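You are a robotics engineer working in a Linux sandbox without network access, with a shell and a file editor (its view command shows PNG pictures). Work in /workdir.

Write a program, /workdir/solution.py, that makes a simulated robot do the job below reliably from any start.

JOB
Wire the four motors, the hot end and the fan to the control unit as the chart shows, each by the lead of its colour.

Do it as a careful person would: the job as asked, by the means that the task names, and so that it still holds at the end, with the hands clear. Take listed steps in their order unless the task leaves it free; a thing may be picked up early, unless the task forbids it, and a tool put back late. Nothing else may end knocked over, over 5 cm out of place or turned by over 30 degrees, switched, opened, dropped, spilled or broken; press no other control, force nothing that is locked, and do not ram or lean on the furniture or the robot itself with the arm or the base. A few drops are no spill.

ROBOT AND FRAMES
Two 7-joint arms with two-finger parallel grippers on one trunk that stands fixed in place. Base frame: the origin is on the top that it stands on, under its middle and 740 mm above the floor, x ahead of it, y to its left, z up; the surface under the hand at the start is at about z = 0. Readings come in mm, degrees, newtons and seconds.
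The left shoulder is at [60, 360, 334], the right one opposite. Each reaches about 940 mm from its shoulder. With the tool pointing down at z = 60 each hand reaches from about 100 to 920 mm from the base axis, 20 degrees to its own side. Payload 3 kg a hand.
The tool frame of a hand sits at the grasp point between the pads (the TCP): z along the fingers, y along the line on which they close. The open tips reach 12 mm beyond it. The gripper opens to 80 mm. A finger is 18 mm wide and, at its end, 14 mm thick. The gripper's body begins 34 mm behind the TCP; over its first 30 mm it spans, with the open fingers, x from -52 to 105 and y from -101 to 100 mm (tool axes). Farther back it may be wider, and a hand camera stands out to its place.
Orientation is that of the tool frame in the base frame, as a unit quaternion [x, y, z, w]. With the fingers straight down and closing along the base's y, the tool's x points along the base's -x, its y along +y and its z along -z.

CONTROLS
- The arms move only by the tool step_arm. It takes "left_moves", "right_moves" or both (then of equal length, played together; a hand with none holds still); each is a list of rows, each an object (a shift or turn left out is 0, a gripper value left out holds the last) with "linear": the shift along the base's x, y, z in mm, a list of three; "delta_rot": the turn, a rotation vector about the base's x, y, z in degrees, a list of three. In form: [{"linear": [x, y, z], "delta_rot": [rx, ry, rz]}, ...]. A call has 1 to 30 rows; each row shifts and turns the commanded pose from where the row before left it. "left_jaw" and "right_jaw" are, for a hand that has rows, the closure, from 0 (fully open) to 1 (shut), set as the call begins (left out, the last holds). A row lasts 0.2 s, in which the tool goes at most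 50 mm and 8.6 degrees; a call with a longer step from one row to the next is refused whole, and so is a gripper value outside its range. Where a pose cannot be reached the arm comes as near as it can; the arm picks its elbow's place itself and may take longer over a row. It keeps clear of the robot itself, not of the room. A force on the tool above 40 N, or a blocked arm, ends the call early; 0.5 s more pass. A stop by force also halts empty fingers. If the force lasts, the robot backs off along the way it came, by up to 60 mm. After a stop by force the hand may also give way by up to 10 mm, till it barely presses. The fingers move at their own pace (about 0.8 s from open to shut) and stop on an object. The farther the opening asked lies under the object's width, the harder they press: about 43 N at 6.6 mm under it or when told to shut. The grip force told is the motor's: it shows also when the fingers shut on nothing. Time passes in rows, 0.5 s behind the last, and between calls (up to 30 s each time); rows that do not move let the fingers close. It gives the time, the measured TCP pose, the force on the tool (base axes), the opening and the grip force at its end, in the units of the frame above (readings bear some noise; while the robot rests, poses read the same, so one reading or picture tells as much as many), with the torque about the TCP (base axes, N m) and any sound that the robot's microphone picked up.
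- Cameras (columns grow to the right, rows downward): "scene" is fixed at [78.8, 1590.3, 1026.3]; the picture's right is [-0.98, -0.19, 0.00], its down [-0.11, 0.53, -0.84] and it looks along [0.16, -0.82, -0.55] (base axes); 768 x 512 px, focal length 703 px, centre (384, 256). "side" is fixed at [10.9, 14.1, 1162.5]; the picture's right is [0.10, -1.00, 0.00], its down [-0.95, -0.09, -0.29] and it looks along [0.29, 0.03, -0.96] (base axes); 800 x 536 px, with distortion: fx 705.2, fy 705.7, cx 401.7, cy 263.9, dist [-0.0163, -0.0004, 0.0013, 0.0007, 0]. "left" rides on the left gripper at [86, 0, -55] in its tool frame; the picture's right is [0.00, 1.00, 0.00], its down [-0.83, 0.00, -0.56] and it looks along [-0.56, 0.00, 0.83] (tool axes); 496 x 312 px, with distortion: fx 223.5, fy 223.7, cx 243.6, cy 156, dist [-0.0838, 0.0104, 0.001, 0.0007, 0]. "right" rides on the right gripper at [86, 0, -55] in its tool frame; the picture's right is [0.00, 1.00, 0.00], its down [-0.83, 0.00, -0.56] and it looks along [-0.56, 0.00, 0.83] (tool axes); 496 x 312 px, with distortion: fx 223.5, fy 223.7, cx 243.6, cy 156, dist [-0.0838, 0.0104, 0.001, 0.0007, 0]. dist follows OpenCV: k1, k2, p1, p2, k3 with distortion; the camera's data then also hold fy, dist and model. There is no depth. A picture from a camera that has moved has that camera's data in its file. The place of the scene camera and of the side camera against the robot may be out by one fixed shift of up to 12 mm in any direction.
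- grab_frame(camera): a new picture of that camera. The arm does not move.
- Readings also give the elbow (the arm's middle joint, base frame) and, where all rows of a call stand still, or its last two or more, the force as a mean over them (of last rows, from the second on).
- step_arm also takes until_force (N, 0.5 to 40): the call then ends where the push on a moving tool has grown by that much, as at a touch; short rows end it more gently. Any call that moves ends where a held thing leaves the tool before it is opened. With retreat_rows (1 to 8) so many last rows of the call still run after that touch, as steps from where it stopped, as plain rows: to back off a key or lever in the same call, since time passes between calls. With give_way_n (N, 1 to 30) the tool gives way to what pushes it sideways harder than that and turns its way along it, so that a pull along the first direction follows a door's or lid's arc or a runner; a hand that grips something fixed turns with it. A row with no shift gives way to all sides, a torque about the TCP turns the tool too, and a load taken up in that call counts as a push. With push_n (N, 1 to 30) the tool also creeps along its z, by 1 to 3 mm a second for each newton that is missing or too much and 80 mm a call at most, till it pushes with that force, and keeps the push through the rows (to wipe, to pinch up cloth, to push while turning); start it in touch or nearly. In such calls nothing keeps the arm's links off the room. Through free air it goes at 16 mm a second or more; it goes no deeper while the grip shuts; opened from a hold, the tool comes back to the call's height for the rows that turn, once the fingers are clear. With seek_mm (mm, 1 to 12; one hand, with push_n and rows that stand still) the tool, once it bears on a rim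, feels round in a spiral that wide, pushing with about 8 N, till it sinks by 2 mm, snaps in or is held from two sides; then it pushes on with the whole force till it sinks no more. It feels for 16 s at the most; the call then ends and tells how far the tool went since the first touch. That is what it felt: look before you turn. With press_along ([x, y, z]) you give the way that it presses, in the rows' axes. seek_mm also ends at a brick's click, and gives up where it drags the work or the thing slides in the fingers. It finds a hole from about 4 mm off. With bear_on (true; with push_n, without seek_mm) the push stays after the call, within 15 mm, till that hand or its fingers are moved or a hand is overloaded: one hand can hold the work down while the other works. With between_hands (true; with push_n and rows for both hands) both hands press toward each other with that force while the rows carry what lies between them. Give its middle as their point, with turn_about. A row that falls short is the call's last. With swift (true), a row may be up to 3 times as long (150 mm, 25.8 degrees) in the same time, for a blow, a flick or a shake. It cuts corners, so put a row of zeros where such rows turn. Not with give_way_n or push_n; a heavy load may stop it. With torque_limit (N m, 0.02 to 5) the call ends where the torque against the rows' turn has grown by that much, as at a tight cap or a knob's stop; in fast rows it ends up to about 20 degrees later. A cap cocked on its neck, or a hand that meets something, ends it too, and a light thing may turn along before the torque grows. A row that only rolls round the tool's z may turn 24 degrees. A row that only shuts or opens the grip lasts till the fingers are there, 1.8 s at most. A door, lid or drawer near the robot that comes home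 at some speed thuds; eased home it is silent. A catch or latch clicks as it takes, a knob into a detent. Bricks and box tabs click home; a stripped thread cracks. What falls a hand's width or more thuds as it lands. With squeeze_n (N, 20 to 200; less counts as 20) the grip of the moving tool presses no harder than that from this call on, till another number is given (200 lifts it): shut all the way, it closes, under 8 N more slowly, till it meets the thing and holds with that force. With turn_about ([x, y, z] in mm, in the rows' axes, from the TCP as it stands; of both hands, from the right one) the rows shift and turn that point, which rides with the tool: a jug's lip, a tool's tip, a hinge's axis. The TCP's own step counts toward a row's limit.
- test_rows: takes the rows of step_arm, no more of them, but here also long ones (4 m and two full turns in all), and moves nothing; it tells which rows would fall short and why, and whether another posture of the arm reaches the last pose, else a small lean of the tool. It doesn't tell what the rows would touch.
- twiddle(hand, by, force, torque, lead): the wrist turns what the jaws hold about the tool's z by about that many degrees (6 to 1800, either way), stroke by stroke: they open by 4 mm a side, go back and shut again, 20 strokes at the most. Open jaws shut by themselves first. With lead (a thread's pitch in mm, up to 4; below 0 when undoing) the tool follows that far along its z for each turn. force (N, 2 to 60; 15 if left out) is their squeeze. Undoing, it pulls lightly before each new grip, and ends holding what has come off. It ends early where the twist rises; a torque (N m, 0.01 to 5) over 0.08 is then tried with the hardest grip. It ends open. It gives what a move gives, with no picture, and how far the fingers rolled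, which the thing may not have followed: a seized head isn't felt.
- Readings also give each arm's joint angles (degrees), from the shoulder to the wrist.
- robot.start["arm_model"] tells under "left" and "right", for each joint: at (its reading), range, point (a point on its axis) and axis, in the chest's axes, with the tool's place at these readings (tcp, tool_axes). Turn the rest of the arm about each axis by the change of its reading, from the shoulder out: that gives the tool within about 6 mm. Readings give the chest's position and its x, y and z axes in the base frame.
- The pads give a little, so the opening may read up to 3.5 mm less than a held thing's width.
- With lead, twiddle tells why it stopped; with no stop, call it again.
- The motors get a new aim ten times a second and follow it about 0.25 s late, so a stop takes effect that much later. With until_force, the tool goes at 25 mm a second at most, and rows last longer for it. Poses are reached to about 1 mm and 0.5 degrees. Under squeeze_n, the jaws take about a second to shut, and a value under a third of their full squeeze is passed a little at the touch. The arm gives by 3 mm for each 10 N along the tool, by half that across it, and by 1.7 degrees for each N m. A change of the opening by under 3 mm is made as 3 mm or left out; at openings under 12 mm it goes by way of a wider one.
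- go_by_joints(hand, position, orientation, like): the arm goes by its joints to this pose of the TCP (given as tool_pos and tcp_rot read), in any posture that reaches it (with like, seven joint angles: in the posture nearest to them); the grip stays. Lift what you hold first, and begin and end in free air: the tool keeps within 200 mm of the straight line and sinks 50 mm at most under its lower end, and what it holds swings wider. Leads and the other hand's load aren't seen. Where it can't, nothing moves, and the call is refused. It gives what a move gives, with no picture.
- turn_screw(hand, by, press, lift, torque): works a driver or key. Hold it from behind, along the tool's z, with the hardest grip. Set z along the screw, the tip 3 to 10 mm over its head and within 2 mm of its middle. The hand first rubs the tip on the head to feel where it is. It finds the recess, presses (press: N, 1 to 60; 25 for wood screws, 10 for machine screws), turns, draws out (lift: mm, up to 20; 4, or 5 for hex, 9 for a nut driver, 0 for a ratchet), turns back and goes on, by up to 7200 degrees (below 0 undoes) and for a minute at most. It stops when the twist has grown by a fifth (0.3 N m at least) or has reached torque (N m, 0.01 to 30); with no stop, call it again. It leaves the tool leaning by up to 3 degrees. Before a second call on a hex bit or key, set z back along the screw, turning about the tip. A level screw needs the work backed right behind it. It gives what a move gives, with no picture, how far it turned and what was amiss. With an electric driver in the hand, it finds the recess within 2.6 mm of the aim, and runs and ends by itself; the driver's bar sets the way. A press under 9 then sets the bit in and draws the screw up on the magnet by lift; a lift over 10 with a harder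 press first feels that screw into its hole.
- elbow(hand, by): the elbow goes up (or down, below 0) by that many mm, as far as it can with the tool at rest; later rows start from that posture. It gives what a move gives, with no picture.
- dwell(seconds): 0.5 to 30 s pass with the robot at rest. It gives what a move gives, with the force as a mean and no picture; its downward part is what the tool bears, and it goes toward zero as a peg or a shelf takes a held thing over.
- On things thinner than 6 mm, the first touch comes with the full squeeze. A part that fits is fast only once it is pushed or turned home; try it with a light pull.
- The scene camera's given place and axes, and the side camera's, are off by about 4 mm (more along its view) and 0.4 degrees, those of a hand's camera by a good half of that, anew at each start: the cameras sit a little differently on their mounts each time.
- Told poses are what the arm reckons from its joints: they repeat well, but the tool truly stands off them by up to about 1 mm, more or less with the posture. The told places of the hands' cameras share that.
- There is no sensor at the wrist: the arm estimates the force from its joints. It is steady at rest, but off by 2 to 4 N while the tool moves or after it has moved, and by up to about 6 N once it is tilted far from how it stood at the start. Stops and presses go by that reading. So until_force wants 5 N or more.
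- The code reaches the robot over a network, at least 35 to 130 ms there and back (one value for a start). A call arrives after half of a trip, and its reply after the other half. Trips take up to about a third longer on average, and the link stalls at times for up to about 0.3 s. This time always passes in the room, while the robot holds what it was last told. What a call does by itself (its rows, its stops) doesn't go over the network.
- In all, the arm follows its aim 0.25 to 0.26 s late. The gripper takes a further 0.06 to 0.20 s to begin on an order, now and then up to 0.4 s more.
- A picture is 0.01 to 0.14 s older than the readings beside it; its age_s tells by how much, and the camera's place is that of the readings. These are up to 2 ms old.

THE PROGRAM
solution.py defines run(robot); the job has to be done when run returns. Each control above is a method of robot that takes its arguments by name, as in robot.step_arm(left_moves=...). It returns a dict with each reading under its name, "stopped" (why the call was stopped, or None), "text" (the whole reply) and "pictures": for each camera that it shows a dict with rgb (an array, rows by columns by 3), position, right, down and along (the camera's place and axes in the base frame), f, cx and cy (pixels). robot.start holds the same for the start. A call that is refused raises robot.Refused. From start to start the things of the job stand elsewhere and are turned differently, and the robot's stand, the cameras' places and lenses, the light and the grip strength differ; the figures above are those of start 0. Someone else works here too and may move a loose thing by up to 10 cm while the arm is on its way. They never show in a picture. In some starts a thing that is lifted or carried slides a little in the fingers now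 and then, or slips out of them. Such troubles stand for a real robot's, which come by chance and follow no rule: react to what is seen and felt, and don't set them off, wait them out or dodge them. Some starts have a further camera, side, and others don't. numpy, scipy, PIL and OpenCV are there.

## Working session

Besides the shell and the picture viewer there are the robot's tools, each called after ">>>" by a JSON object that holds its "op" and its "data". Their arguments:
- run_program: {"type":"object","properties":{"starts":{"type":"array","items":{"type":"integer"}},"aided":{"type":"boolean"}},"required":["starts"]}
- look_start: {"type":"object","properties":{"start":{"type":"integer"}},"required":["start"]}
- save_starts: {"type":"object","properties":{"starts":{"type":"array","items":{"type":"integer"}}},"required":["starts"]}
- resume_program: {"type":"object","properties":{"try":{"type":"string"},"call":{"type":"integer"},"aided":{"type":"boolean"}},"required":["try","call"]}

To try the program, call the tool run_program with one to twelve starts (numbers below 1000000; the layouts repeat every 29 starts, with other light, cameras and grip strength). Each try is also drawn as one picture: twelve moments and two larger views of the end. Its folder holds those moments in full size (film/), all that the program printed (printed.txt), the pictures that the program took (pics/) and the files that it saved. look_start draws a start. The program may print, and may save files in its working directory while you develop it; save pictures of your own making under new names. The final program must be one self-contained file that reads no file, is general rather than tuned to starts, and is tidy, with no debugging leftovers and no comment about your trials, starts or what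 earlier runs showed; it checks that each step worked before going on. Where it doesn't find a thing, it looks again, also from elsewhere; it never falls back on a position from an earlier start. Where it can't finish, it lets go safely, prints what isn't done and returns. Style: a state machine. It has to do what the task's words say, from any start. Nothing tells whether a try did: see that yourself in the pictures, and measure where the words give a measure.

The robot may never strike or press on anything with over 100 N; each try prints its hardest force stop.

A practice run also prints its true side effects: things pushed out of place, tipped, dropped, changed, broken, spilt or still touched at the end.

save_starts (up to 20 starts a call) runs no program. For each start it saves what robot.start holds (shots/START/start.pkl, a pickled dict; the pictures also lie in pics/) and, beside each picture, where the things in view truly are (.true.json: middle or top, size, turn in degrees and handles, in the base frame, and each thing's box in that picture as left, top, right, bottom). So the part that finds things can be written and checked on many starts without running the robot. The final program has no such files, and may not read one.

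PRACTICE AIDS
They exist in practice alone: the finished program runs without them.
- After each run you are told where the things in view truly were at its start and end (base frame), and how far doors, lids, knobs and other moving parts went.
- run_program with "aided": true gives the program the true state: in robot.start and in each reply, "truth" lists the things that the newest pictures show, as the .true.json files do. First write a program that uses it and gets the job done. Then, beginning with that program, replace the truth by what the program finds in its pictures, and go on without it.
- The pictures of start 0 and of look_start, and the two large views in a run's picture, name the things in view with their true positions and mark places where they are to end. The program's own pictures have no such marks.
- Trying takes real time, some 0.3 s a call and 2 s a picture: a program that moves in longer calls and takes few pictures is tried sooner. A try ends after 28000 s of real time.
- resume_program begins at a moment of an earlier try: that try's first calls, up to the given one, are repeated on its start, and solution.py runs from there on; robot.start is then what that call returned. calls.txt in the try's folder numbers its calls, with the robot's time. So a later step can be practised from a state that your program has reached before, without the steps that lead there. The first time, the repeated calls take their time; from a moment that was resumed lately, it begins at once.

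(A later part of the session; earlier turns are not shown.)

```bash
cd /workdir && cat dev/parts/50_job.py
```

```text
# --------------------------------------------------------------------------- the state machine

class Wiring:
    """Each state is a method that does one step, checks it and returns the next state."""

    OPEN = 26                   # the jaws' opening for letting go on the table
    MOST_TASKS = 70
    MOST_SETBACKS = 40
    MOST_MISSES = 7             # in catching one plug

    def __init__(self, robot):
        self.arms = {name: Arm(robot, name) for name in SIDES}
        for arm, partner in permutations(self.arms.values()):
            arm.partner = partner
        self.rig = self.planner = self.task = None
        self.arm = None         # the hand that is at work
        self.held = {}          # for each hand that has the lead: its plug's pose, or None for a poor hold
        self.way_back = []      # the poses by which a lead in hand would be laid down again
        self.sighting = None    # the views of a hanging plug, and the plug
        self.records = {colour: Record() for colour in COLOURS}
        self.pressed = set()    # (colour, end) of plugs that looked doubtful and have been tried by touch
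        self.tasks = self.setbacks = self.misses = self.blank_looks = 0

    @property
    def seated(self):
        """(colour, end) of the plugs that are home."""
        return {(colour, end) for colour, record in self.records.items() for end in record.seated}

    @property
    def record(self):
        return self.records[self.task.colour]

    def run(self):
        state = self.find_rig
        while state:
            try:
                log(self, state.__name__)  #DBG
                state = state()
            except Setback as setback:
                print(f'Setback: {setback}')
                self.setbacks += 1
                if self.held:
                    state = self.lay_down
                else:
                    state = self.finish if state == self.recover else self.recover

    # ---- poses

    def lookout(self, arm, x=-36, y=290):
        """Where a hand sees its half of the table from straight above."""
        return Pose(self.rig.world([x, arm.side * y, 330]), self.rig.yaw, -34)

    def aside(self, arm):
        """Where a hand waits while the other one works."""
        return Pose(self.rig.world([0, arm.side * 460, 380]), self.rig.yaw, 0)

    def innermost_first(self):
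        """The arms, the one first that has to leave the middle before the other can move."""
        return sorted(self.arms.values(), key=lambda arm: arm.side * self.rig.local(arm.pose.p)[1])

    def withdraw(self, arm):
        """Lift the hand into free air: straight up or, if it is hemmed in, towards the middle."""
        pose = arm.pose
        if pose.p[2] < 140:
            try:
                arm.glide(pose.shifted(25 * UP), arm.outward(pose._replace(p=at_height(pose.p, 160))))
            except Setback:
                arm.glide(arm.outward(arm.pose.toward(pose._replace(p=np.array([350, 0, 250])), 0.5)))

    def view_sockets(self, arm, ys):
        """Close views of the sockets from these places along the rig."""
        poses = [Pose(arm.rig.world([-20, y, 100]), arm.rig.yaw) for y in ys]
        arm.travel(poses[0].shifted(50 * UP))
        views = []
        for pose in poses:
            arm.glide(pose)
            views.append(arm.look('rig'))
        arm.glide(poses[-1].shifted(50 * UP))
        return views

    # ---- states: getting to know the place

    def find_rig(self):
        """Look for the control unit until two pictures agree on it."""
        sightings, shots = [], {name: [] for name in SIDES}
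        for arm in self.arms.values():
            arm.grip(80)
            arm.glide(arm.pose._replace(p=at_height(arm.pose.p, max(arm.pose.p[2], 370))))
        for x, y in [(500, 250), (500, 140), (440, 200), (560, 200), (500, 340)]:
            for arm in self.arms.values():
                arm.travel(Pose(np.array([x, arm.side * y, 340.0]), 0, -34))
                view = arm.look('first')
                shots[arm.name].append((view, arm.pose.p, arm.axes))
                sightings.append(spot_unit(view))
            support, rig = max(((sum(m for m, r in sightings if m > 0.6 and span(r.origin, rig.origin) < 15), rig)
                                for _, rig in sightings), key=lambda entry: entry[0])
            print('  unit', [(round(m, 2), r.origin.round()) for m, r in sightings])  #DBG
            if len(sightings) > 2 and support > 1.2:
                self.rig = rig
                for arm in self.arms.values():
                    arm.rig, arm.mount = rig, arm.mount + fit_mount(shots[arm.name])
                return self.measure_rig
        print('The control unit was not found.')
        return self.finish

    def measure_rig(self):
        """Each hand finds the sockets with its own camera, so that its small errors cancel."""
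        for arm in self.arms.values():
            arm.travel(self.lookout(arm))
        for arm in self.arms.values():
            match, rig = fit_rig(self.view_sockets(arm, [arm.side * 40, arm.side * 230]), arm.rig)
            print('  rig', arm.name, round(match, 2), rig.origin.round(1), round(rig.yaw, 2), arm.mount.round(1))  #DBG
            if match < 0.3:
                self.rig = None
                raise Setback('the sockets are not where the control unit seemed to be')
            arm.rig = self.rig = rig
            arm.travel(self.lookout(arm))
        return self.survey

    def survey(self):
        """Look at the whole table and choose what to do next; if nothing, look from elsewhere."""
        self.task = None
        x, y = [(-36, 290), (60, 380), (-36, 190), (-90, 340)][self.blank_looks]
        for arm in self.innermost_first():
            if np.linalg.norm(arm.pose.p - self.lookout(arm, x, y).p) > 5:
                arm.travel(self.lookout(arm, x, y))
        survey = Survey([arm.look('survey') for arm in self.arms.values()], self.rig, self.seated)
        for colour, end in sorted(self.seated - self.pressed):
            if not self.blank_looks and survey.shows_empty(colour, end):
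                return self.doubt(colour, end)
        if len(self.seated) == len(COLOURS) * len(ENDS):
            return self.inspect
        for arm in self.arms.values():
            arm.partner.neighbour = arm.balls(arm.posture(self.aside(arm)))
        self.planner = Planner(survey, self.arms, self.records)
        self.task = self.planner.next_task()
        if self.task is None:
            self.blank_looks += 1
            return self.survey if self.blank_looks < 4 else self.finish
        self.blank_looks, self.tasks = 0, self.tasks + 1
        return self.make_room if self.tasks <= self.MOST_TASKS else self.finish

    # ---- states: taking a lead off the table

    def make_room(self):
        self.arm = self.task.arm
        self.arm.partner.travel(self.aside(self.arm.partner))
        return {'pick': self.pick, 'pinch': self.pinch, 'unplug': self.unplug,
                'sweep': self.sweep, 'press': self.press}[self.task.kind]

    def sweep(self):
        """Set the shut fingers down beside the cable and draw them over the table."""
        arm, (high, above, low, stop) = self.arm, self.task.path
        self.record.tried.append(low.p)
        self.record.sweeps += 1
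        print('  sweep', low.p, round(low.yaw), low.tilt, stop.p)  #DBG
        arm.grip(0)
        arm.travel(high, above, low)
        arm.glide(above)
        if arm.lower(low):
            raise Setback('the fingers came down on something')
        caught = arm.glide(stop, stride=10, until_force=9)
        show(arm, 'swept')  #DBG
        arm.glide(arm.pose.shifted((25 if caught else 6) * ahead(bearing(low.p - stop.p))))
        self.withdraw(arm)
        return self.survey

    def go_over(self):
        """Bring the open hand over the place to take the lead by, and look at it."""
        arm, plug, grip = self.arm, self.task.plug, self.task.grip
        self.record.tried.append(plug.p)
        arm.grip(grip.opening)
        arm.travel(*approach(arm, plug, grip))
        return arm.look('high')

    def way_down(self, plug):
        """The approach to the plug, askew if the hand only fits so: the jaws will turn the plug."""
        for slant in (0, 4, -4, 8, -8, 12, -12):
            down = approach(self.arm, plug._replace(yaw=plug.yaw + slant), self.task.grip)
            if self.arm.can_glide(self.arm.joints, down, margin=2):
                return down
            print('   why', slant, why(self.arm, down, 2, self.arm.joints))  #DBG
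        raise Setback(f'the hand does not fit at the {plug.colour} lead')

    def pinch(self):
        """Centre the jaws on the lead and shut them on it."""
        arm, colour, hold = self.arm, self.task.colour, self.task.plug
        view = self.go_over()
        hold = spot_cable(view, hold) if self.task.grip.opening < self.OPEN else spot_again(view, hold, period=180)
        if hold is None:
            raise Setback(f'the {colour} lead is no longer where it lay')
        high, low, above, grasp = self.way_down(hold)
        arm.glide(high, low, above)
        arm.lower(grasp)
        width = arm.grip(0)
        show(arm, f'pinched {(hold.p - self.task.plug.p).round(1)}')  #DBG
        if not 2 < width < (4.5 if self.task.grip.opening < self.OPEN else 20):
            raise Setback(f'the jaws stopped at {width} mm, so they do not have the {colour} lead alone')
        self.held[arm], self.way_back = None, [high, above, grasp]
        self.lift(above, high)
        return self.hang

    def pick(self):
        """Find the plug again from close by, twice on the way down, and grip it."""
        arm, colour = self.arm, self.task.colour
        views = [self.go_over()]
        plug = spot_again(views[0], self.task.plug)
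        if plug is None:
            raise Setback(f'the {colour} plug is no longer where it lay')
        plug = fit_plug(views, plug)
        high, low = self.way_down(plug)[:2]
        arm.glide(high, low)
        views.append(arm.look('low'))
        plug = fit_plug(views, plug)
        print('  plug', plug.p.round(1), np.round([plug.yaw, plug.pitch, plug.roll]), round(plug.match, 2))  #DBG
        if plug.match < self.least_match():
            raise Setback(f'the {colour} plug does not show clearly')
        above, grasp = self.way_down(plug)[2:]
        arm.glide(above)
        if arm.lower(grasp):
            raise Setback(f'the fingers came down on something at the {colour} plug')
        width = arm.grip(0)
        show(arm, 'grasp')  #DBG
        if not 9 < width < (20 if self.planner.finger_room(plug) > 3 else FLAT[1]):
            raise Setback(f'the jaws stopped at {width} mm, so they do not have the {colour} plug alone')
        self.held[arm] = Plug(colour, (plug.p - arm.pose.p) @ arm.frame * [1, 0, 1], 0, 1, plug.pitch - arm.pose.tilt)
        self.way_back = [high, above, grasp]
        retreat = grasp.shifted(2 * UP - 18 * ahead(grasp.yaw))
        if self.planner.is_pinned(plug) and arm.can_glide(arm.joints, [grasp, retreat, retreat.shifted(12 * UP)], margin=2):
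            arm.glide(retreat, retreat.shifted(12 * UP), stride=8)
            above = retreat.shifted(15 * UP)
        self.lift(above, high)
        return self.hang

    def unplug(self):
        """Draw the plug out of its socket by its body."""
        arm, colour, grip = self.arm, self.task.colour, self.task.grip
        high, _, above, grasp = approach(arm, self.task.plug, grip)
        self.go_over()
        arm.glide(above)
        if arm.lower(grasp) or not FLAT[0] < arm.grip(0) < FLAT[1]:
            raise Setback(f'the {colour} plug could not be gripped in its socket')
        arm.glide(grasp.shifted(-STAND_OFF * ahead(grasp.yaw)), stride=1.5)
        show(arm, 'unplugged')  #DBG
        self.record.seated.clear()
        self.held[arm], self.way_back = in_hand(colour, grip), self.way_off_rig(arm)
        self.lift(high.shifted(-STAND_OFF * ahead(grasp.yaw)))
        return self.hang

    def lift(self, *poses):
        """Raise the lead; slowly, if it has to be drawn from under one that is wired."""
        if self.arm.glide(*poses, until_force=10 if self.planner.is_trapped(self.task.colour) else None):
            raise Setback(f'the {self.task.colour} lead is caught, or has slipped')

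    def least_match(self):
        """How well a plug has to show to be trusted: less well, the more often it was tried."""
        return max(0.47 - 0.06 * len(self.record.tried), 0.2)

    def holds_well(self, arm):
        """See and feel that the hand has a plug flat between its pads, and how it sits there."""
        held = self.held[arm]
        if held and FLAT[0] < arm.read('width') < FLAT[1]:
            held = fit_held(arm.look('held'), held, arm.pose.p, arm.frame)
            print('  held', arm.name, held.p.round(1), (held.p - self.held[arm].p).round(1), np.round([held.yaw, held.pitch], 1), round(held.match, 2), arm.read('width'))  #DBG
            home = docking(arm, held)[-1]
            if held.match > self.least_match() and abs(held.pitch + home.tilt) < 14 and arm.fits(home, 1):
                self.held[arm] = held
                return True
        self.held[arm] = None
        return False

    # ---- states: getting one plug into each hand

    def hang(self):
        """Lift the lead until it hangs free, and bring the other hand level with its lower plug."""
        arm, catcher, (top, last) = self.arm, self.arm.partner, self.task.path
        self.lift(top)
        self.way_back = [Pose(np.array([310, arm.side * y, z]), arm.side * 45) for y, z in [(-130, 450), (-130, 330), (150, 50), (150, 18)]]
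        arm.glide(last)
        show(arm, f'hang {arm.joints.round()}')  #DBG
        catcher.grip(CATCH.opening)
        catcher.travel(Pose(np.array([430, catcher.side * 60, 380]), 0))
        self.misses = 0
        return self.sight

    def sight(self):
        """Look for the hanging plug from two sides, if need be from higher up and lower down."""
        catcher = self.arm.partner
        usual = dangling(catcher, self.task.colour)
        for rise in (0, 90, -90):
            middle = usual._replace(p=usual.p + rise * UP)
            views = []
            for forward in (70, -10):
                catcher.glide(reaching(middle, 150).shifted([forward, 0, 0]))
                views.append(catcher.look('sight'))
            plug = fit_hanging(views, spot_hanging(views, middle))
            print('  sight', (plug.p - usual.p).round(1), np.round([plug.yaw - usual.yaw, plug.pitch + 90, plug.roll]), round(plug.match, 2), catcher.joints.round())  #DBG
            if plug.match > self.least_match():
                self.sighting = views, plug
                return self.catch
        return self.turn_lead(usual, 60)

    def way_in(self, plug):
        """The hanging plug as squarely as the free hand can meet it, or None."""
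        catcher = self.arm.partner
        usual = dangling(catcher, plug.colour)
        for share in (1, 0.6, 0.2):
            aim = plug._replace(yaw=usual.yaw + share * np.clip(plug.yaw - usual.yaw, -25, 25))
            if catcher.can_glide(catcher.joints, [catcher.pose, reaching(aim, 45), reaching(aim)]):
                return aim
            print('   why', share, why(catcher, [catcher.pose, reaching(aim, 45), reaching(aim)], 4, catcher.joints))  #DBG
        return None

    def catch(self):
        """Look again from close by and shut the free hand on the hanging plug."""
        catcher, (views, plug) = self.arm.partner, self.sighting
        aim = self.way_in(plug)
        if aim:
            catcher.glide(reaching(aim, 45))
            plug = fit_hanging([*views, catcher.look('near')], plug)
            print('  near', (plug.p - aim.p).round(1), np.round([plug.yaw - aim.yaw, plug.pitch + 90, plug.roll]), round(plug.match, 2))  #DBG
            aim = self.way_in(plug)
        if not aim:
            return self.turn_lead(plug, 30)
        catcher.glide(reaching(aim), stride=15)
        width = catcher.grip(0)
        show(catcher, 'caught')  #DBG
        self.held[catcher] = in_hand(plug.colour, CATCH)
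        if self.holds_well(catcher):
            return self.carry if self.holds_well(self.arm) else self.hand_over
        del self.held[catcher]
        catcher.grip(CATCH.opening)
        catcher.glide(reaching(aim, 120), stride=25)
        return self.turn_lead(plug, 90 if 9 < width < 12 else 40)

    def turn_lead(self, plug, by):
        """After a miss, turn the hanging lead about this plug and bring it to the usual place."""
        arm, pose = self.arm, self.arm.pose
        self.misses += 1
        if self.misses > self.MOST_MISSES:
            raise Setback(f'the hanging {plug.colour} plug could not be caught')
        yaw = arm.side * (90 - (90 - arm.side * pose.yaw + by) % 180)
        arm.glide(Pose(dangling(arm.partner, plug.colour).p + turn(yaw - pose.yaw) @ (pose.p - plug.p), yaw), stride=20)
        show(arm, f'turned {by}')  #DBG
        arm.call('dwell', seconds=4)
        return self.sight

    def hand_over(self):
        """The first hand's hold will not do for plugging in. It lowers its end beyond the other
        hand and lets go, to catch that end in turn."""
        arm, catcher = self.arm, self.arm.partner
        raised = catcher.pose.shifted(130 * UP)
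        length = 0.85 * np.linalg.norm(arm.pose.p - catcher.pose.p)
        arm.glide_together(arm.pose._replace(p=raised.p + length * turn(raised.yaw + 180, 35)[:, 0]), raised)
        return self.give_up

    def give_up(self):
        """The working hand lets go of a lead that the other one has too, and leaves it to that one."""
        arm, holder = self.arm, self.arm.partner
        del self.held[arm]
        arm.grip(self.OPEN if arm.pose.p[2] < 140 else 60)
        arm.glide(arm.pose.shifted(60 * UP))
        self.withdraw(arm)
        arm.travel(self.aside(arm))
        top = holder.outward(Pose(at_height(holder.pose.p, max(holder.pose.p[2], 450)), holder.pose.yaw))
        self.arm, self.task = holder, self.task._replace(path=[top, hanger(holder)])
        self.way_back = self.way_off_rig(holder)
        return self.hang

    # ---- states: plugging in

    def carry(self):
        """Bring both plugs to the rig side by side, the one for the device before its socket."""
        arm, catcher = self.arm, self.arm.partner
        arm.glide_together(Pose(np.array([390, arm.side * 195, 540]), arm.side * 60),
                           Pose(np.array([390, catcher.side * 60, 420]), catcher.side * 55, -25))
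        self.arm = arm = self.arms[CHART[self.task.colour].hand]
        over, before, _ = docking(arm, self.held[arm])
        beside = Pose(before.p + turn(before.yaw) @ [-15, -arm.side * SPREAD, 50], before.yaw)
        high = 110 * UP - 40 * ahead(before.yaw)
        arm.glide_together(over.shifted(high), beside.shifted(high))
        arm.glide_together(over, beside)
        print('  carried', arm.joints.round(), arm.partner.joints.round())  #DBG
        return self.plug_in

    def plug_in(self):
        """Line the plug up with its socket, feel for the hole and push until it snaps home."""
        arm, colour = self.arm, self.task.colour
        way = ahead(arm.rig.yaw)
        arm.glide(*docking(arm, self.held[arm])[:2], stride=30)
        self.way_back = self.way_off_rig(arm)
        for rise in (0, 2.5, -2.5):
            if not self.holds_well(arm):
                raise Setback(f'the {colour} plug has slipped in the fingers')
            _, before, home = (pose.shifted(rise * UP) for pose in docking(arm, self.held[arm]))
            arm.glide(before, home.shifted(-11 * way))
            arm.glide(home.shifted(5 * way), stride=1.0, until_force=28)
            show(arm, f'push {(arm.pose.p - home.p).round(1)}')  #DBG
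            if not arm.heard('snap'):
                arm.play(arm.STILL * 3, push_n=30, seek_mm=4, press_along=way.tolist())
                show(arm, f'seek {(arm.pose.p - home.p).round(1)} ' + str(arm.reading.get(f'the {arm.name} tool went since the first touch')))  #DBG
            if arm.heard('snap'):
                return self.let_go
            arm.glide(arm.pose.shifted(-STAND_OFF * way), stride=10)
        raise Setback(f'the {colour} plug did not go into the {end_for(arm, colour)}')

    def let_go(self):
        """Open the jaws no wider than the neighbouring plugs allow, and leave upwards."""
        arm = self.arm
        self.record.seated.add(end_for(arm, self.task.colour))
        self.pressed.clear()
        del self.held[arm]
        arm.grip(20)
        self.withdraw(arm)
        if not self.held:
            return self.survey
        self.arm, self.way_back = arm.partner, self.way_off_rig(arm.partner)
        arm.travel(self.aside(arm))
        return self.plug_in

    # ---- states: the end, and setbacks

    def inspect(self):
        """Look closely at every plug in its socket."""
        for arm in self.arms.values():
            arm.partner.travel(self.aside(arm.partner))
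            views = self.view_sockets(arm, [arm.side * y for y in (48, 190, 290)])
            for colour, end in sorted(self.seated - self.pressed):
                if CHART[colour].hand == arm.name:
                    seat = arm.rig.seat(colour, end)
                    plug = fit_seated(min(views, key=lambda view: span(view.origin, seat)), colour, seat, arm.rig.yaw)
                    print('  seated', colour, end, (plug.p - seat).round(1), round(plug.match, 2))  #DBG
                    if plug.match < 0.35 or span(plug.p, seat) > 3.2:
                        return self.doubt(colour, end)
            arm.travel(self.lookout(arm))
        return self.finish

    def doubt(self, colour, end):
        self.pressed.add((colour, end))
        arm = self.arms[CHART[colour].hand]
        self.task = Task('press', arm if end == 'device' else arm.partner, colour)
        return self.make_room

    def press(self):
        """With the fingers astride the cable, push on the back of a plug that does not look home."""
        arm, colour = self.arm, self.task.colour
        end, way = end_for(arm, colour), ahead(arm.rig.yaw)
        home = Pose(arm.rig.seat(colour, end) - 22 * way + 8 * UP, arm.rig.yaw)
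        behind = home.shifted(-9 * way)
        arm.grip(12)
        arm.travel(behind.shifted(110 * UP), behind)
        arm.glide(behind.shifted(18 * UP))
        if not arm.lower(behind):
            felt = arm.glide(home.shifted(9 * way), stride=1.0, until_force=26)
            show(arm, f'press {colour} {end} {felt} {(arm.pose.p - home.p).round(1)}')  #DBG
            if not felt:
                print(f'The {colour} lead has come off the {end}.')
                self.record.seated.remove(end)
            arm.glide(arm.pose.shifted(-4 * way))
        self.withdraw(arm)
        return self.survey

    def way_off_rig(self, arm):
        """The way to put a plug down straight from where it is, but not close to the rig."""
        x, y, z = self.rig.local(arm.pose.p)
        return [Pose(self.rig.world([min(x, -70), y, height]), arm.pose.yaw) for height in (max(z, 60), 60, 18)]

    def lay_down(self):
        """After a setback with a lead in hand: a hand that still has it begins afresh, or lays it down."""
        holders = [arm for arm in self.held if arm.read('width') > 1.5]
        if len(self.held) == 2 and holders:
            self.arm = self.arm if len(holders) == 2 else holders[0].partner
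            if self.setbacks < self.MOST_SETBACKS:
                return self.give_up
        self.held = {}
        if holders:
            arm = holders[0]
            arm.partner.grip(self.OPEN)
            self.withdraw(arm.partner)
            arm.partner.travel(self.aside(arm.partner))
            arm.glide(*self.way_back[:-1], stride=30)
            arm.lower(self.way_back[-1])
        return self.recover

    def recover(self):
        """Get both hands into free air, empty, and start afresh."""
        if self.setbacks >= self.MOST_SETBACKS:
            return self.finish
        for arm in self.arms.values():
            arm.grip(self.OPEN)
            self.withdraw(arm)
        return self.survey if self.rig else self.find_rig

    def finish(self):
        """Leave the hands open and clear, and tell what is not done."""
        for arm in self.arms.values():
            try:
                arm.grip(self.OPEN)
                self.withdraw(arm)
                if self.rig:
                    arm.travel(self.aside(arm))
            except Setback as setback:
                print(f'Setback: {setback}')
        missing = [f'{colour} lead at the {CHART[colour].name if end == "device" else "control unit"}'
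                   for colour in COLOURS for end in ENDS if (colour, end) not in self.seated]
        print('Not done: ' + ', '.join(missing) if missing else 'All six leads are wired.')
        return None


def run(robot):
    Wiring(robot).run()
```

```bash
cd /workdir && cat dev/parts/40_plan.py dev/t_kin.py
```

```text
# --------------------------------------------------------------------------- planning

# A grip: how far behind and above the plug's middle the tool is, how far it is tilted, and the
# jaws' opening on the way down.
Grip = namedtuple('Grip', 'back above tilt opening', defaults=(26,))
# A task, of one of these kinds:
#   'pick'    grip the plug and lift its lead along path, to wire it
#   'pinch'   the same by any place on the lead, given as a plug that points the way the hand does
#   'unplug'  the same by a plug that has to be drawn out of a socket first
#   'sweep'   push the cable along path
#   'press'   press the plug home
Task = namedtuple('Task', 'kind arm colour path plug grip', defaults=(None,) * 3)

CATCH = Grip(8, 9.5, 12, 44)    # the grip for a plug that hangs
SWEEP_Z = 14.0                  # the tool's height with the finger tips just off the table
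STAND_OFF = 24                  # how far before its seat a plug is lined up
MOST_TILT = 21                  # tilted farther, the hand's camera would come near the table
SPREAD = 250                    # between the hands while each has one plug of a lead


def cheapest(option):
    """The key to sort options by; each begins with its cost."""
    return option[0]


def end_for(arm, colour):
    """The hand on the device's side plugs a lead in there, the other one at the control unit."""
    return 'device' if arm.name == CHART[colour].hand else 'unit'


def least_tilt(colour, end):
    """The hot end and the fan stand so high that the hand has to lean back from them."""
    return 12.0 if end == 'device' and CHART[colour].tongue < 12 else 0.0


def approach(arm, plug, grip):
    """The poses on the way down to a plug: two to look from, one just above it, the grasp."""
    yaw = unwrap(plug.yaw, arm.easy_yaw(plug.p))
    tilt = min(grip.tilt + np.clip(plug.pitch, -6, 12), MOST_TILT)
    grasp = Pose(plug.p - grip.back * ahead(yaw) + grip.above * UP, yaw, tilt)
    return [arm.outward(grasp.shifted(110 * UP), 45), arm.outward(grasp.shifted(38 * UP), 18),
            grasp.shifted(22 * UP), grasp]


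def hanger(arm, behind=0, sense=1):
    """Where a hand holds a lead up for the other one. It has the lead this far behind a plug,
    and points the same way as that plug (sense 1) or the other way (-1)."""
    return Pose(np.array([370, arm.side * 250, 660 - behind]), sense * arm.side * 90)


def dangling(catcher, colour):
    """Where the lower plug should hang then, with its top towards the hand that is to catch it."""
    return Plug(colour, np.array([370, -catcher.side * 172, 330]), catcher.side * 78, 1, -90)


def reaching(plug, distance=0.0):
    """The level hand's pose to catch a hanging plug, drawn back by this distance."""
    return Pose(plug.p + turn(plug.yaw, plug.pitch) @ [-CATCH.back, 0, CATCH.above + distance],
                plug.yaw, plug.pitch + CATCH.tilt)


def in_hand(colour, grip):
    """A plug's pose in the hand's upright frame when it is held with this grip."""
    return Plug(colour, turn(0, -grip.tilt) @ [grip.back, 0, -grip.above], 0.0, 1.0, -grip.tilt)


def docking(arm, held):
    """The poses that bring a held plug over its socket, before it and home."""
    rig, end = arm.rig, end_for(arm, held.colour)
    tilt = np.clip(-held.pitch, least_tilt(held.colour, end), MOST_TILT)
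    tongue = held.p + turn(0, held.pitch) @ [TONGUE, 0, 0]
    home = Pose(rig.seat(held.colour, end) + TONGUE * ahead(rig.yaw) - turn(rig.yaw, tilt) @ tongue, rig.yaw, tilt)
    before = home.shifted(-STAND_OFF * ahead(rig.yaw))
    return [before.shifted(55 * UP), before, home]


class Record:
    """What has been done to a lead so far."""

    def __init__(self):
        self.seated = set()     # the ends at which it is plugged in
        self.tried = []         # the places at which it has been taken or pushed
        self.sweeps = 0


class Planner:
    """Chooses the next task from a survey. Every move is tried on the arm's model first."""

    def __init__(self, survey, arms, records):
        self.survey, self.rig, self.arms, self.records = survey, survey.rig, arms, records

    def next_task(self):
        options = [option for colour in COLOURS for option in self.options(colour)]
        holds = {task.colour: task.plug for _, task in sorted(options, key=cheapest, reverse=True)}
        options = [(cost + sum(self.burial(task, *hold) for hold in holds.items()), task) for cost, task in options]
        print('  options', [(round(c), t.colour, t.arm.name[0], t.kind) for c, t in sorted(options, key=lambda o: o[0])])  #DBG
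        for c, t in sorted(options, key=lambda o: o[0])[:1]: print('  plan', t.arm.name, t.colour, t.kind, round(c), t.plug and (t.plug.p[:2].round(), round(t.plug.yaw)), t.grip, t.path[-1].p[2].round(), round(t.path[-1].yaw))  #DBG
        return min(options, key=cheapest)[1] if options else None

    def options(self, colour):
        """What can be done for a lead, as (cost, task). One that is left half wired is begun
        afresh. Then come those near the rig that have to be moved, before any wiring lies over
        them, and then the others: those on top and those near the rig first."""
        record, cable = self.records[colour], self.survey.cables[colour]
        if len(record.seated) == 1:
            yield from self.unplug(colour)
        if record.seated or not len(cable):
            return
        plugs = sorted(self.survey.plugs[colour], key=lambda plug: self.setbacks(colour, plug.p) / 1500 - plug.match)[:2]
        depth = -self.rig.local(cable)[:, 0].mean()
        base = 0.3 * depth + 60 * min(self.survey.breaks[colour], 2)
        trouble, task = next((option for option in sorted(self.takes(colour, plugs), key=cheapest)
                              if self.can_take(option[1])), (0, None))
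        if task:
            yield base + trouble, task
        elif depth < 150:
            base -= 700
        if not task or trouble > 210:
            yield from ((base + 330 + 200 * record.sweeps, task) for task in self.sweep(colour, plugs))

    # ---- what is in the way

    def encloses(self, colour, points, margin):
        """Will one of the points lie in the loop that this lead makes once it is wired?"""
        wire, (x, y, _) = CHART[colour], self.rig.local(points).T
        width = abs(wire.device - wire.unit)
        across = (y - (wire.device + wire.unit) / 2) / (width / 2 + 20 + margin)
        return bool((np.hypot(across, x / (186 - 0.27 * width + margin)) < 1).any())

    def burial(self, task, colour, hold):
        """A cost for wiring a lead that will lie over another one, or round the place to take
        that one by. A lead that is drawn out from under a wired one may catch on it."""
        if task.kind == 'sweep' or colour == task.colour:
            return 0
        return (160 * self.encloses(task.colour, self.survey.cables[colour], 0)
                + 100 * bool(hold and self.encloses(task.colour, hold.p, 25)))

    def wired(self):
        return tuple(colour for colour in COLOURS if self.records[colour].seated)

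    def is_trapped(self, colour):
        """Does a lead that is plugged in lie across this one?"""
        return self.survey.room(self.survey.cables[colour], colour, cables=self.wired()) < 10

    def is_pinned(self, plug):
        """Does another lead lie across the plug or its tongue?"""
        return self.survey.room(plug.p + lattice(np.arange(-8, 21, 4), [-3, 3], [0]) @ turn(plug.yaw).T, plug.colour) < 4

    def setbacks(self, colour, place):
        """A cost for trying again what has been tried at this place."""
        return 110 * sum(span(place, earlier) < 25 for earlier in self.records[colour].tried)

    def finger_room(self, plug, cables=COLOURS, opening=26):
        """How far the open fingers would stay from the other leads at this plug."""
        prints = lattice([-13, -4, 5], np.outer([-1, 1], np.linspace(6, opening / 2 + 14, 4)).ravel(), [0])
        return self.survey.room(plug.p + prints @ turn(plug.yaw).T, plug.colour, cables)

    def crowding(self, plug):
        """A cost for other plugs or cables under the fingers, and for a cable across the plug."""
        return 400 * (self.finger_room(plug, cables=()) < 3) + 120 * self.is_pinned(plug) + 25 * (self.finger_room(plug) < 5)

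    # ---- taking a lead

    def lifting(self, kind, arm, hold, grip, behind=0, sense=1):
        """The task to peel a lead off the table, straight up from its middle, and let it hang."""
        cable, last = self.survey.cables[hold.colour], hanger(arm, behind, sense)
        middle = cable.mean(0) if len(cable) else hold.p
        top = Pose(at_height([max(middle[0], 320), middle[1]], 450), 0.7 * approach(arm, hold, grip)[0].yaw + 0.3 * last.yaw)
        return Task(kind, arm, hold.colour, [arm.outward(top, radius=430), last], hold, grip)

    def grips(self, plug, end):
        """The grips to try, the last one for a plug close to the rig. A tilted hand takes a plug
        by its rear, and any hand takes it higher up where a cable lies beside it."""
        above = 11.5 if self.finger_room(plug) < 5 else 10.3
        return [Grip(9, above, 9) if least_tilt(plug.colour, end) else Grip(2, above, 0), Grip(8, above, 15)]

    def pinches(self, colour, plug):
        """Where a lead could be pinched: (how far behind this plug, the place as a plug that
        points that way, the grip). A cable is pinched only where no other one lies near it."""
        if self.crowding(plug) < 100:
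            yield 0, plug, Grip(0, 10.5, 0)
        for behind, place in self.survey.stations(colour, plug.p, range(35, 130, 15)):
            if self.finger_room(place, opening=16) > 3:
                yield behind, place, Grip(0, 10.5, 0, 16)

    def takes(self, colour, plugs):
        """All ways (cost, task) to take a lead. The best is by a plug, with a grip to plug it in."""
        for plug in plugs:
            for arm in self.arms.values():
                cost = self.crowding(plug) + self.setbacks(colour, plug.p) + 0.05 * abs(span(plug.p, arm.shoulder) - 480)
                for rank, grip in enumerate(self.grips(plug, end_for(arm, colour))):
                    yield cost + 20 * rank, self.lifting('pick', arm, plug, grip)
            for behind, place, grip in self.pinches(colour, plug):
                cost = 130 + 0.4 * behind + self.setbacks(colour, place.p) - min(self.finger_room(place, opening=grip.opening), 15)
                for arm, sense in product(self.arms.values(), (1, -1)):
                    hold = place._replace(yaw=place.yaw + 90 - 90 * sense)
                    yield cost + 10 * (sense < 0), self.lifting('pinch', arm, hold, grip, behind, sense)

    @staticmethod
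    def feasible(arm, down, onward, margin=4.0):
        """Can the arm get to the first pose of down, go down, and go on from there?"""
        joints = arm.entry(down)
        return arm.can_glide(joints, [*down, *onward], margin) and arm.route((arm.pose, arm.joints), (down[0], joints))

    def can_take(self, task):
        down = approach(task.arm, task.plug, task.grip)
        return task.arm.fits(down[-1], 4) and self.feasible(task.arm, down, down[2::-2] + task.path)

    def unplug(self, colour):
        """The way (cost, task) to take a lead by the one plug that is in its socket."""
        end, = self.records[colour].seated
        arm = next(arm for arm in self.arms.values() if end_for(arm, colour) == end)
        plug = Plug(colour, arm.rig.seat(colour, end), arm.rig.yaw, 1)
        task = self.lifting('unplug', arm, plug, Grip(8, 10.3, least_tilt(colour, end), 21))
        if self.can_take(task):
            yield 4 * self.setbacks(colour, plug.p) - 1000, task

    # ---- pushing a lead to where it can be taken

    def slack(self, place):
        """How far a plug there would be inside the area where it is easy to take, up to 30."""
        return min(*(span(place, arm.shoulder) - 300 for arm in self.arms.values()),
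                   -110 - self.rig.local(place)[0], place[0] - 190, 30)

    def strokes(self, colour, plugs):
        """Strokes (cost, from, to) across a cable that would draw a plug to the open table.
        They keep off the leads that are plugged in."""
        fixed = cKDTree(np.vstack([np.full((1, 3), 1e4), *(self.survey.cables[other] for other in self.wired())])[:, :2])
        everything = cKDTree(np.vstack(list(self.survey.cables.values()))[:, :2])
        for point in self.survey.cables[colour][::7]:
            plug = min((plug.p for plug in plugs), key=lambda p: span(p, point), default=point)
            behind = span(point, plug)
            for sense, gap in lattice([-1, 1], [9, 12, 17, 24, 40]):
                way = sense * ahead(self.rig.yaw)
                start = at_height(point - gap * way, SWEEP_Z)
                prints = start + lattice([-9, -2, 5], [-14, -7, 0, 7, 14], [0]) @ turn(bearing(way)).T
                room = everything.query(prints[:, :2])[0].min()
                if room < 1.5 or self.survey.room(prints, None, cables=()) < 3:
                    continue
                cost = 0.3 * abs(behind - 80) + 40 * (behind < 35) - 6 * min(room, 9) + 0.2 * gap + self.setbacks(colour, start)
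                for length in (35, 55, 80, 110, 140):
                    line = np.linspace(start, start + (gap + length - 10) * way, 15)
                    if fixed.query(line[:, :2])[0].min() < 28:
                        break
                    drawn = plug + np.clip(1.05 - behind / 400, 0.3, 1) * length * way
                    dragged = 15 * (self.survey.room(line, colour) < 14) + 40 * (self.survey.room(line, colour, cables=()) < 30)
                    yield cost + dragged - 1.5 * self.slack(drawn) + 0.1 * length, start, line[-1]

    def sweep(self, colour, plugs):
        """The best task, if there is one, to push the cable with shut fingers."""
        strokes = [(cost + 30 * (arm.name != CHART[colour].hand), arm, start, end)
                   for cost, start, end in self.strokes(colour, plugs) for arm in self.arms.values()
                   if all(295 < span(p, arm.shoulder) < 790 for p in (start, end))]
        for _, arm, start, end in sorted(strokes, key=cheapest):
            for yaw, tilt, margin in [(0, 0, 4), (0, 13, 4), (0, MOST_TILT, 2), (-90 * arm.side, 0, 4)]:
                low = Pose(start + 0.14 * tilt * UP, self.rig.yaw + yaw, tilt)
                stop = Pose(end, low.yaw)
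                down = [arm.outward(low.shifted(110 * UP), 45), low.shifted(28 * UP), low]
                if arm.fits(low, margin) and arm.fits(stop, 4) and self.feasible(arm, down, [stop, stop.shifted(25 * UP)], margin):
                    return [Task('sweep', arm, colour, down + [stop])]
        return []
import sys; sys.path.insert(0,'/workdir/dev')
from data import *
from scipy.spatial.distance import cdist
S=lib(); P=S.Pose; UP=S.UP; A_=np.array
class R: start=pickle.load(open('/workdir/shots/0/start.pkl','rb'))
arms={n:S.Arm(R,n) for n in S.SIDES}
H=np.vstack([S.Arm.HULL,S.lattice([60,85,105],[-24,24],[-75])])
class M:
    def __init__(s,a,pose): s.a=a; s.pose=pose; s.j=a.posture(pose); assert s.j is not None,pose
def move(tag,ms,goals,other=None):
    n=25; lo=1e9; lim=1e9; far=0; bad=''
    for k in range(1,n+1):
        ps=[m.pose.toward(g,k/n) for m,g in zip(ms,goals)]
        for m,p in zip(ms,ps):
            j=m.a.follow(m.j,p)
            if j is None: bad=f'IK {m.a.name} {k} {m.j.round()}'; continue
            m.j=j; lim=min(lim,(j-m.a.limits[0]).min(),(m.a.limits[1]-j).min())
            if not m.a.is_free(j,3): bad=f'hit {m.a.name} {k}'
        q=ps+([other.pose] if other else [])
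        if len(q)==2: lo=min(lo,cdist(*[p.p+H@p.axes.T for p in q]).min()); far=max(far,np.linalg.norm(q[0].p-q[1].p))
    for m,g in zip(ms,goals): m.pose=g
    if V or bad or lo<40 or lim<6: print(' ',tag,'gap',round(lo),'apart',round(far),'limit',round(lim),bad,*[m.j.round().astype(int).tolist() for m in ms])
for y0 in(-160,90):
 for a in arms.values(): a.rig=S.Rig(464,y0,0)
 for hn,cn in(('left','right'),('right','left')):
  for col in S.COLOURS:
    V=(y0,col)==(90,'purple'); arm,cat=arms[hn],arms[cn]
    if V: print(y0,hn,col)
    h=M(arm,S.hanger(arm)); c=M(cat,P(A_([430,cat.side*60,380.]),0)); u=S.dangling(cat,col)
    for rise in((0,90,-90) if V else (0,)):
      for f in(70,-10): move(f'view {rise} {f}',[c],[S.reaching(u._replace(p=u.p+rise*UP),150).shifted([f,0,0])],h)
    move('near',[c],[S.reaching(u,45)],h); move('catch',[c],[S.reaching(u)],h)
    if V:
        import copy; h2,c2=copy.copy(h),copy.copy(c)
        raised=c2.pose.shifted(130*UP); move('over',[h2,c2],[h2.pose._replace(p=raised.p+280*S.turn(raised.yaw+180,35)[:,0]),raised]); print(h2.pose)
        move('top',[c2],[cat.outward(P(c2.pose.p,c2.pose.yaw))]); move('hanger',[c2],[S.hanger(cat)])
    move('carry1',[h,c],[P(A_([390,arm.side*195,540.]),arm.side*60),P(A_([390,cat.side*60,420.]),cat.side*55,-25)])
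    own,oth=(h,c) if S.CHART[col].hand==hn else (c,h)
    over,before,home=S.docking(own.a,S.in_hand(col,S.CATCH))
    beside=P(before.p+S.turn(before.yaw)@[-15,-own.a.side*S.SPREAD,50],before.yaw); high=110*UP-40*S.ahead(0)
    move(f'carry2 {y0} {hn} {col}',[own,oth],[over.shifted(high),beside.shifted(high)]); move(f'carry3 {y0} {hn} {col}',[own,oth],[over,beside])
    move(f'home {y0} {hn} {col}',[own],[before],oth); move(f'home {y0} {hn} {col}',[own],[home],oth)
    for g in S.docking(oth.a,S.in_hand(col,S.CATCH)): move(f'unit {y0} {hn} {col}',[oth],[g])
```

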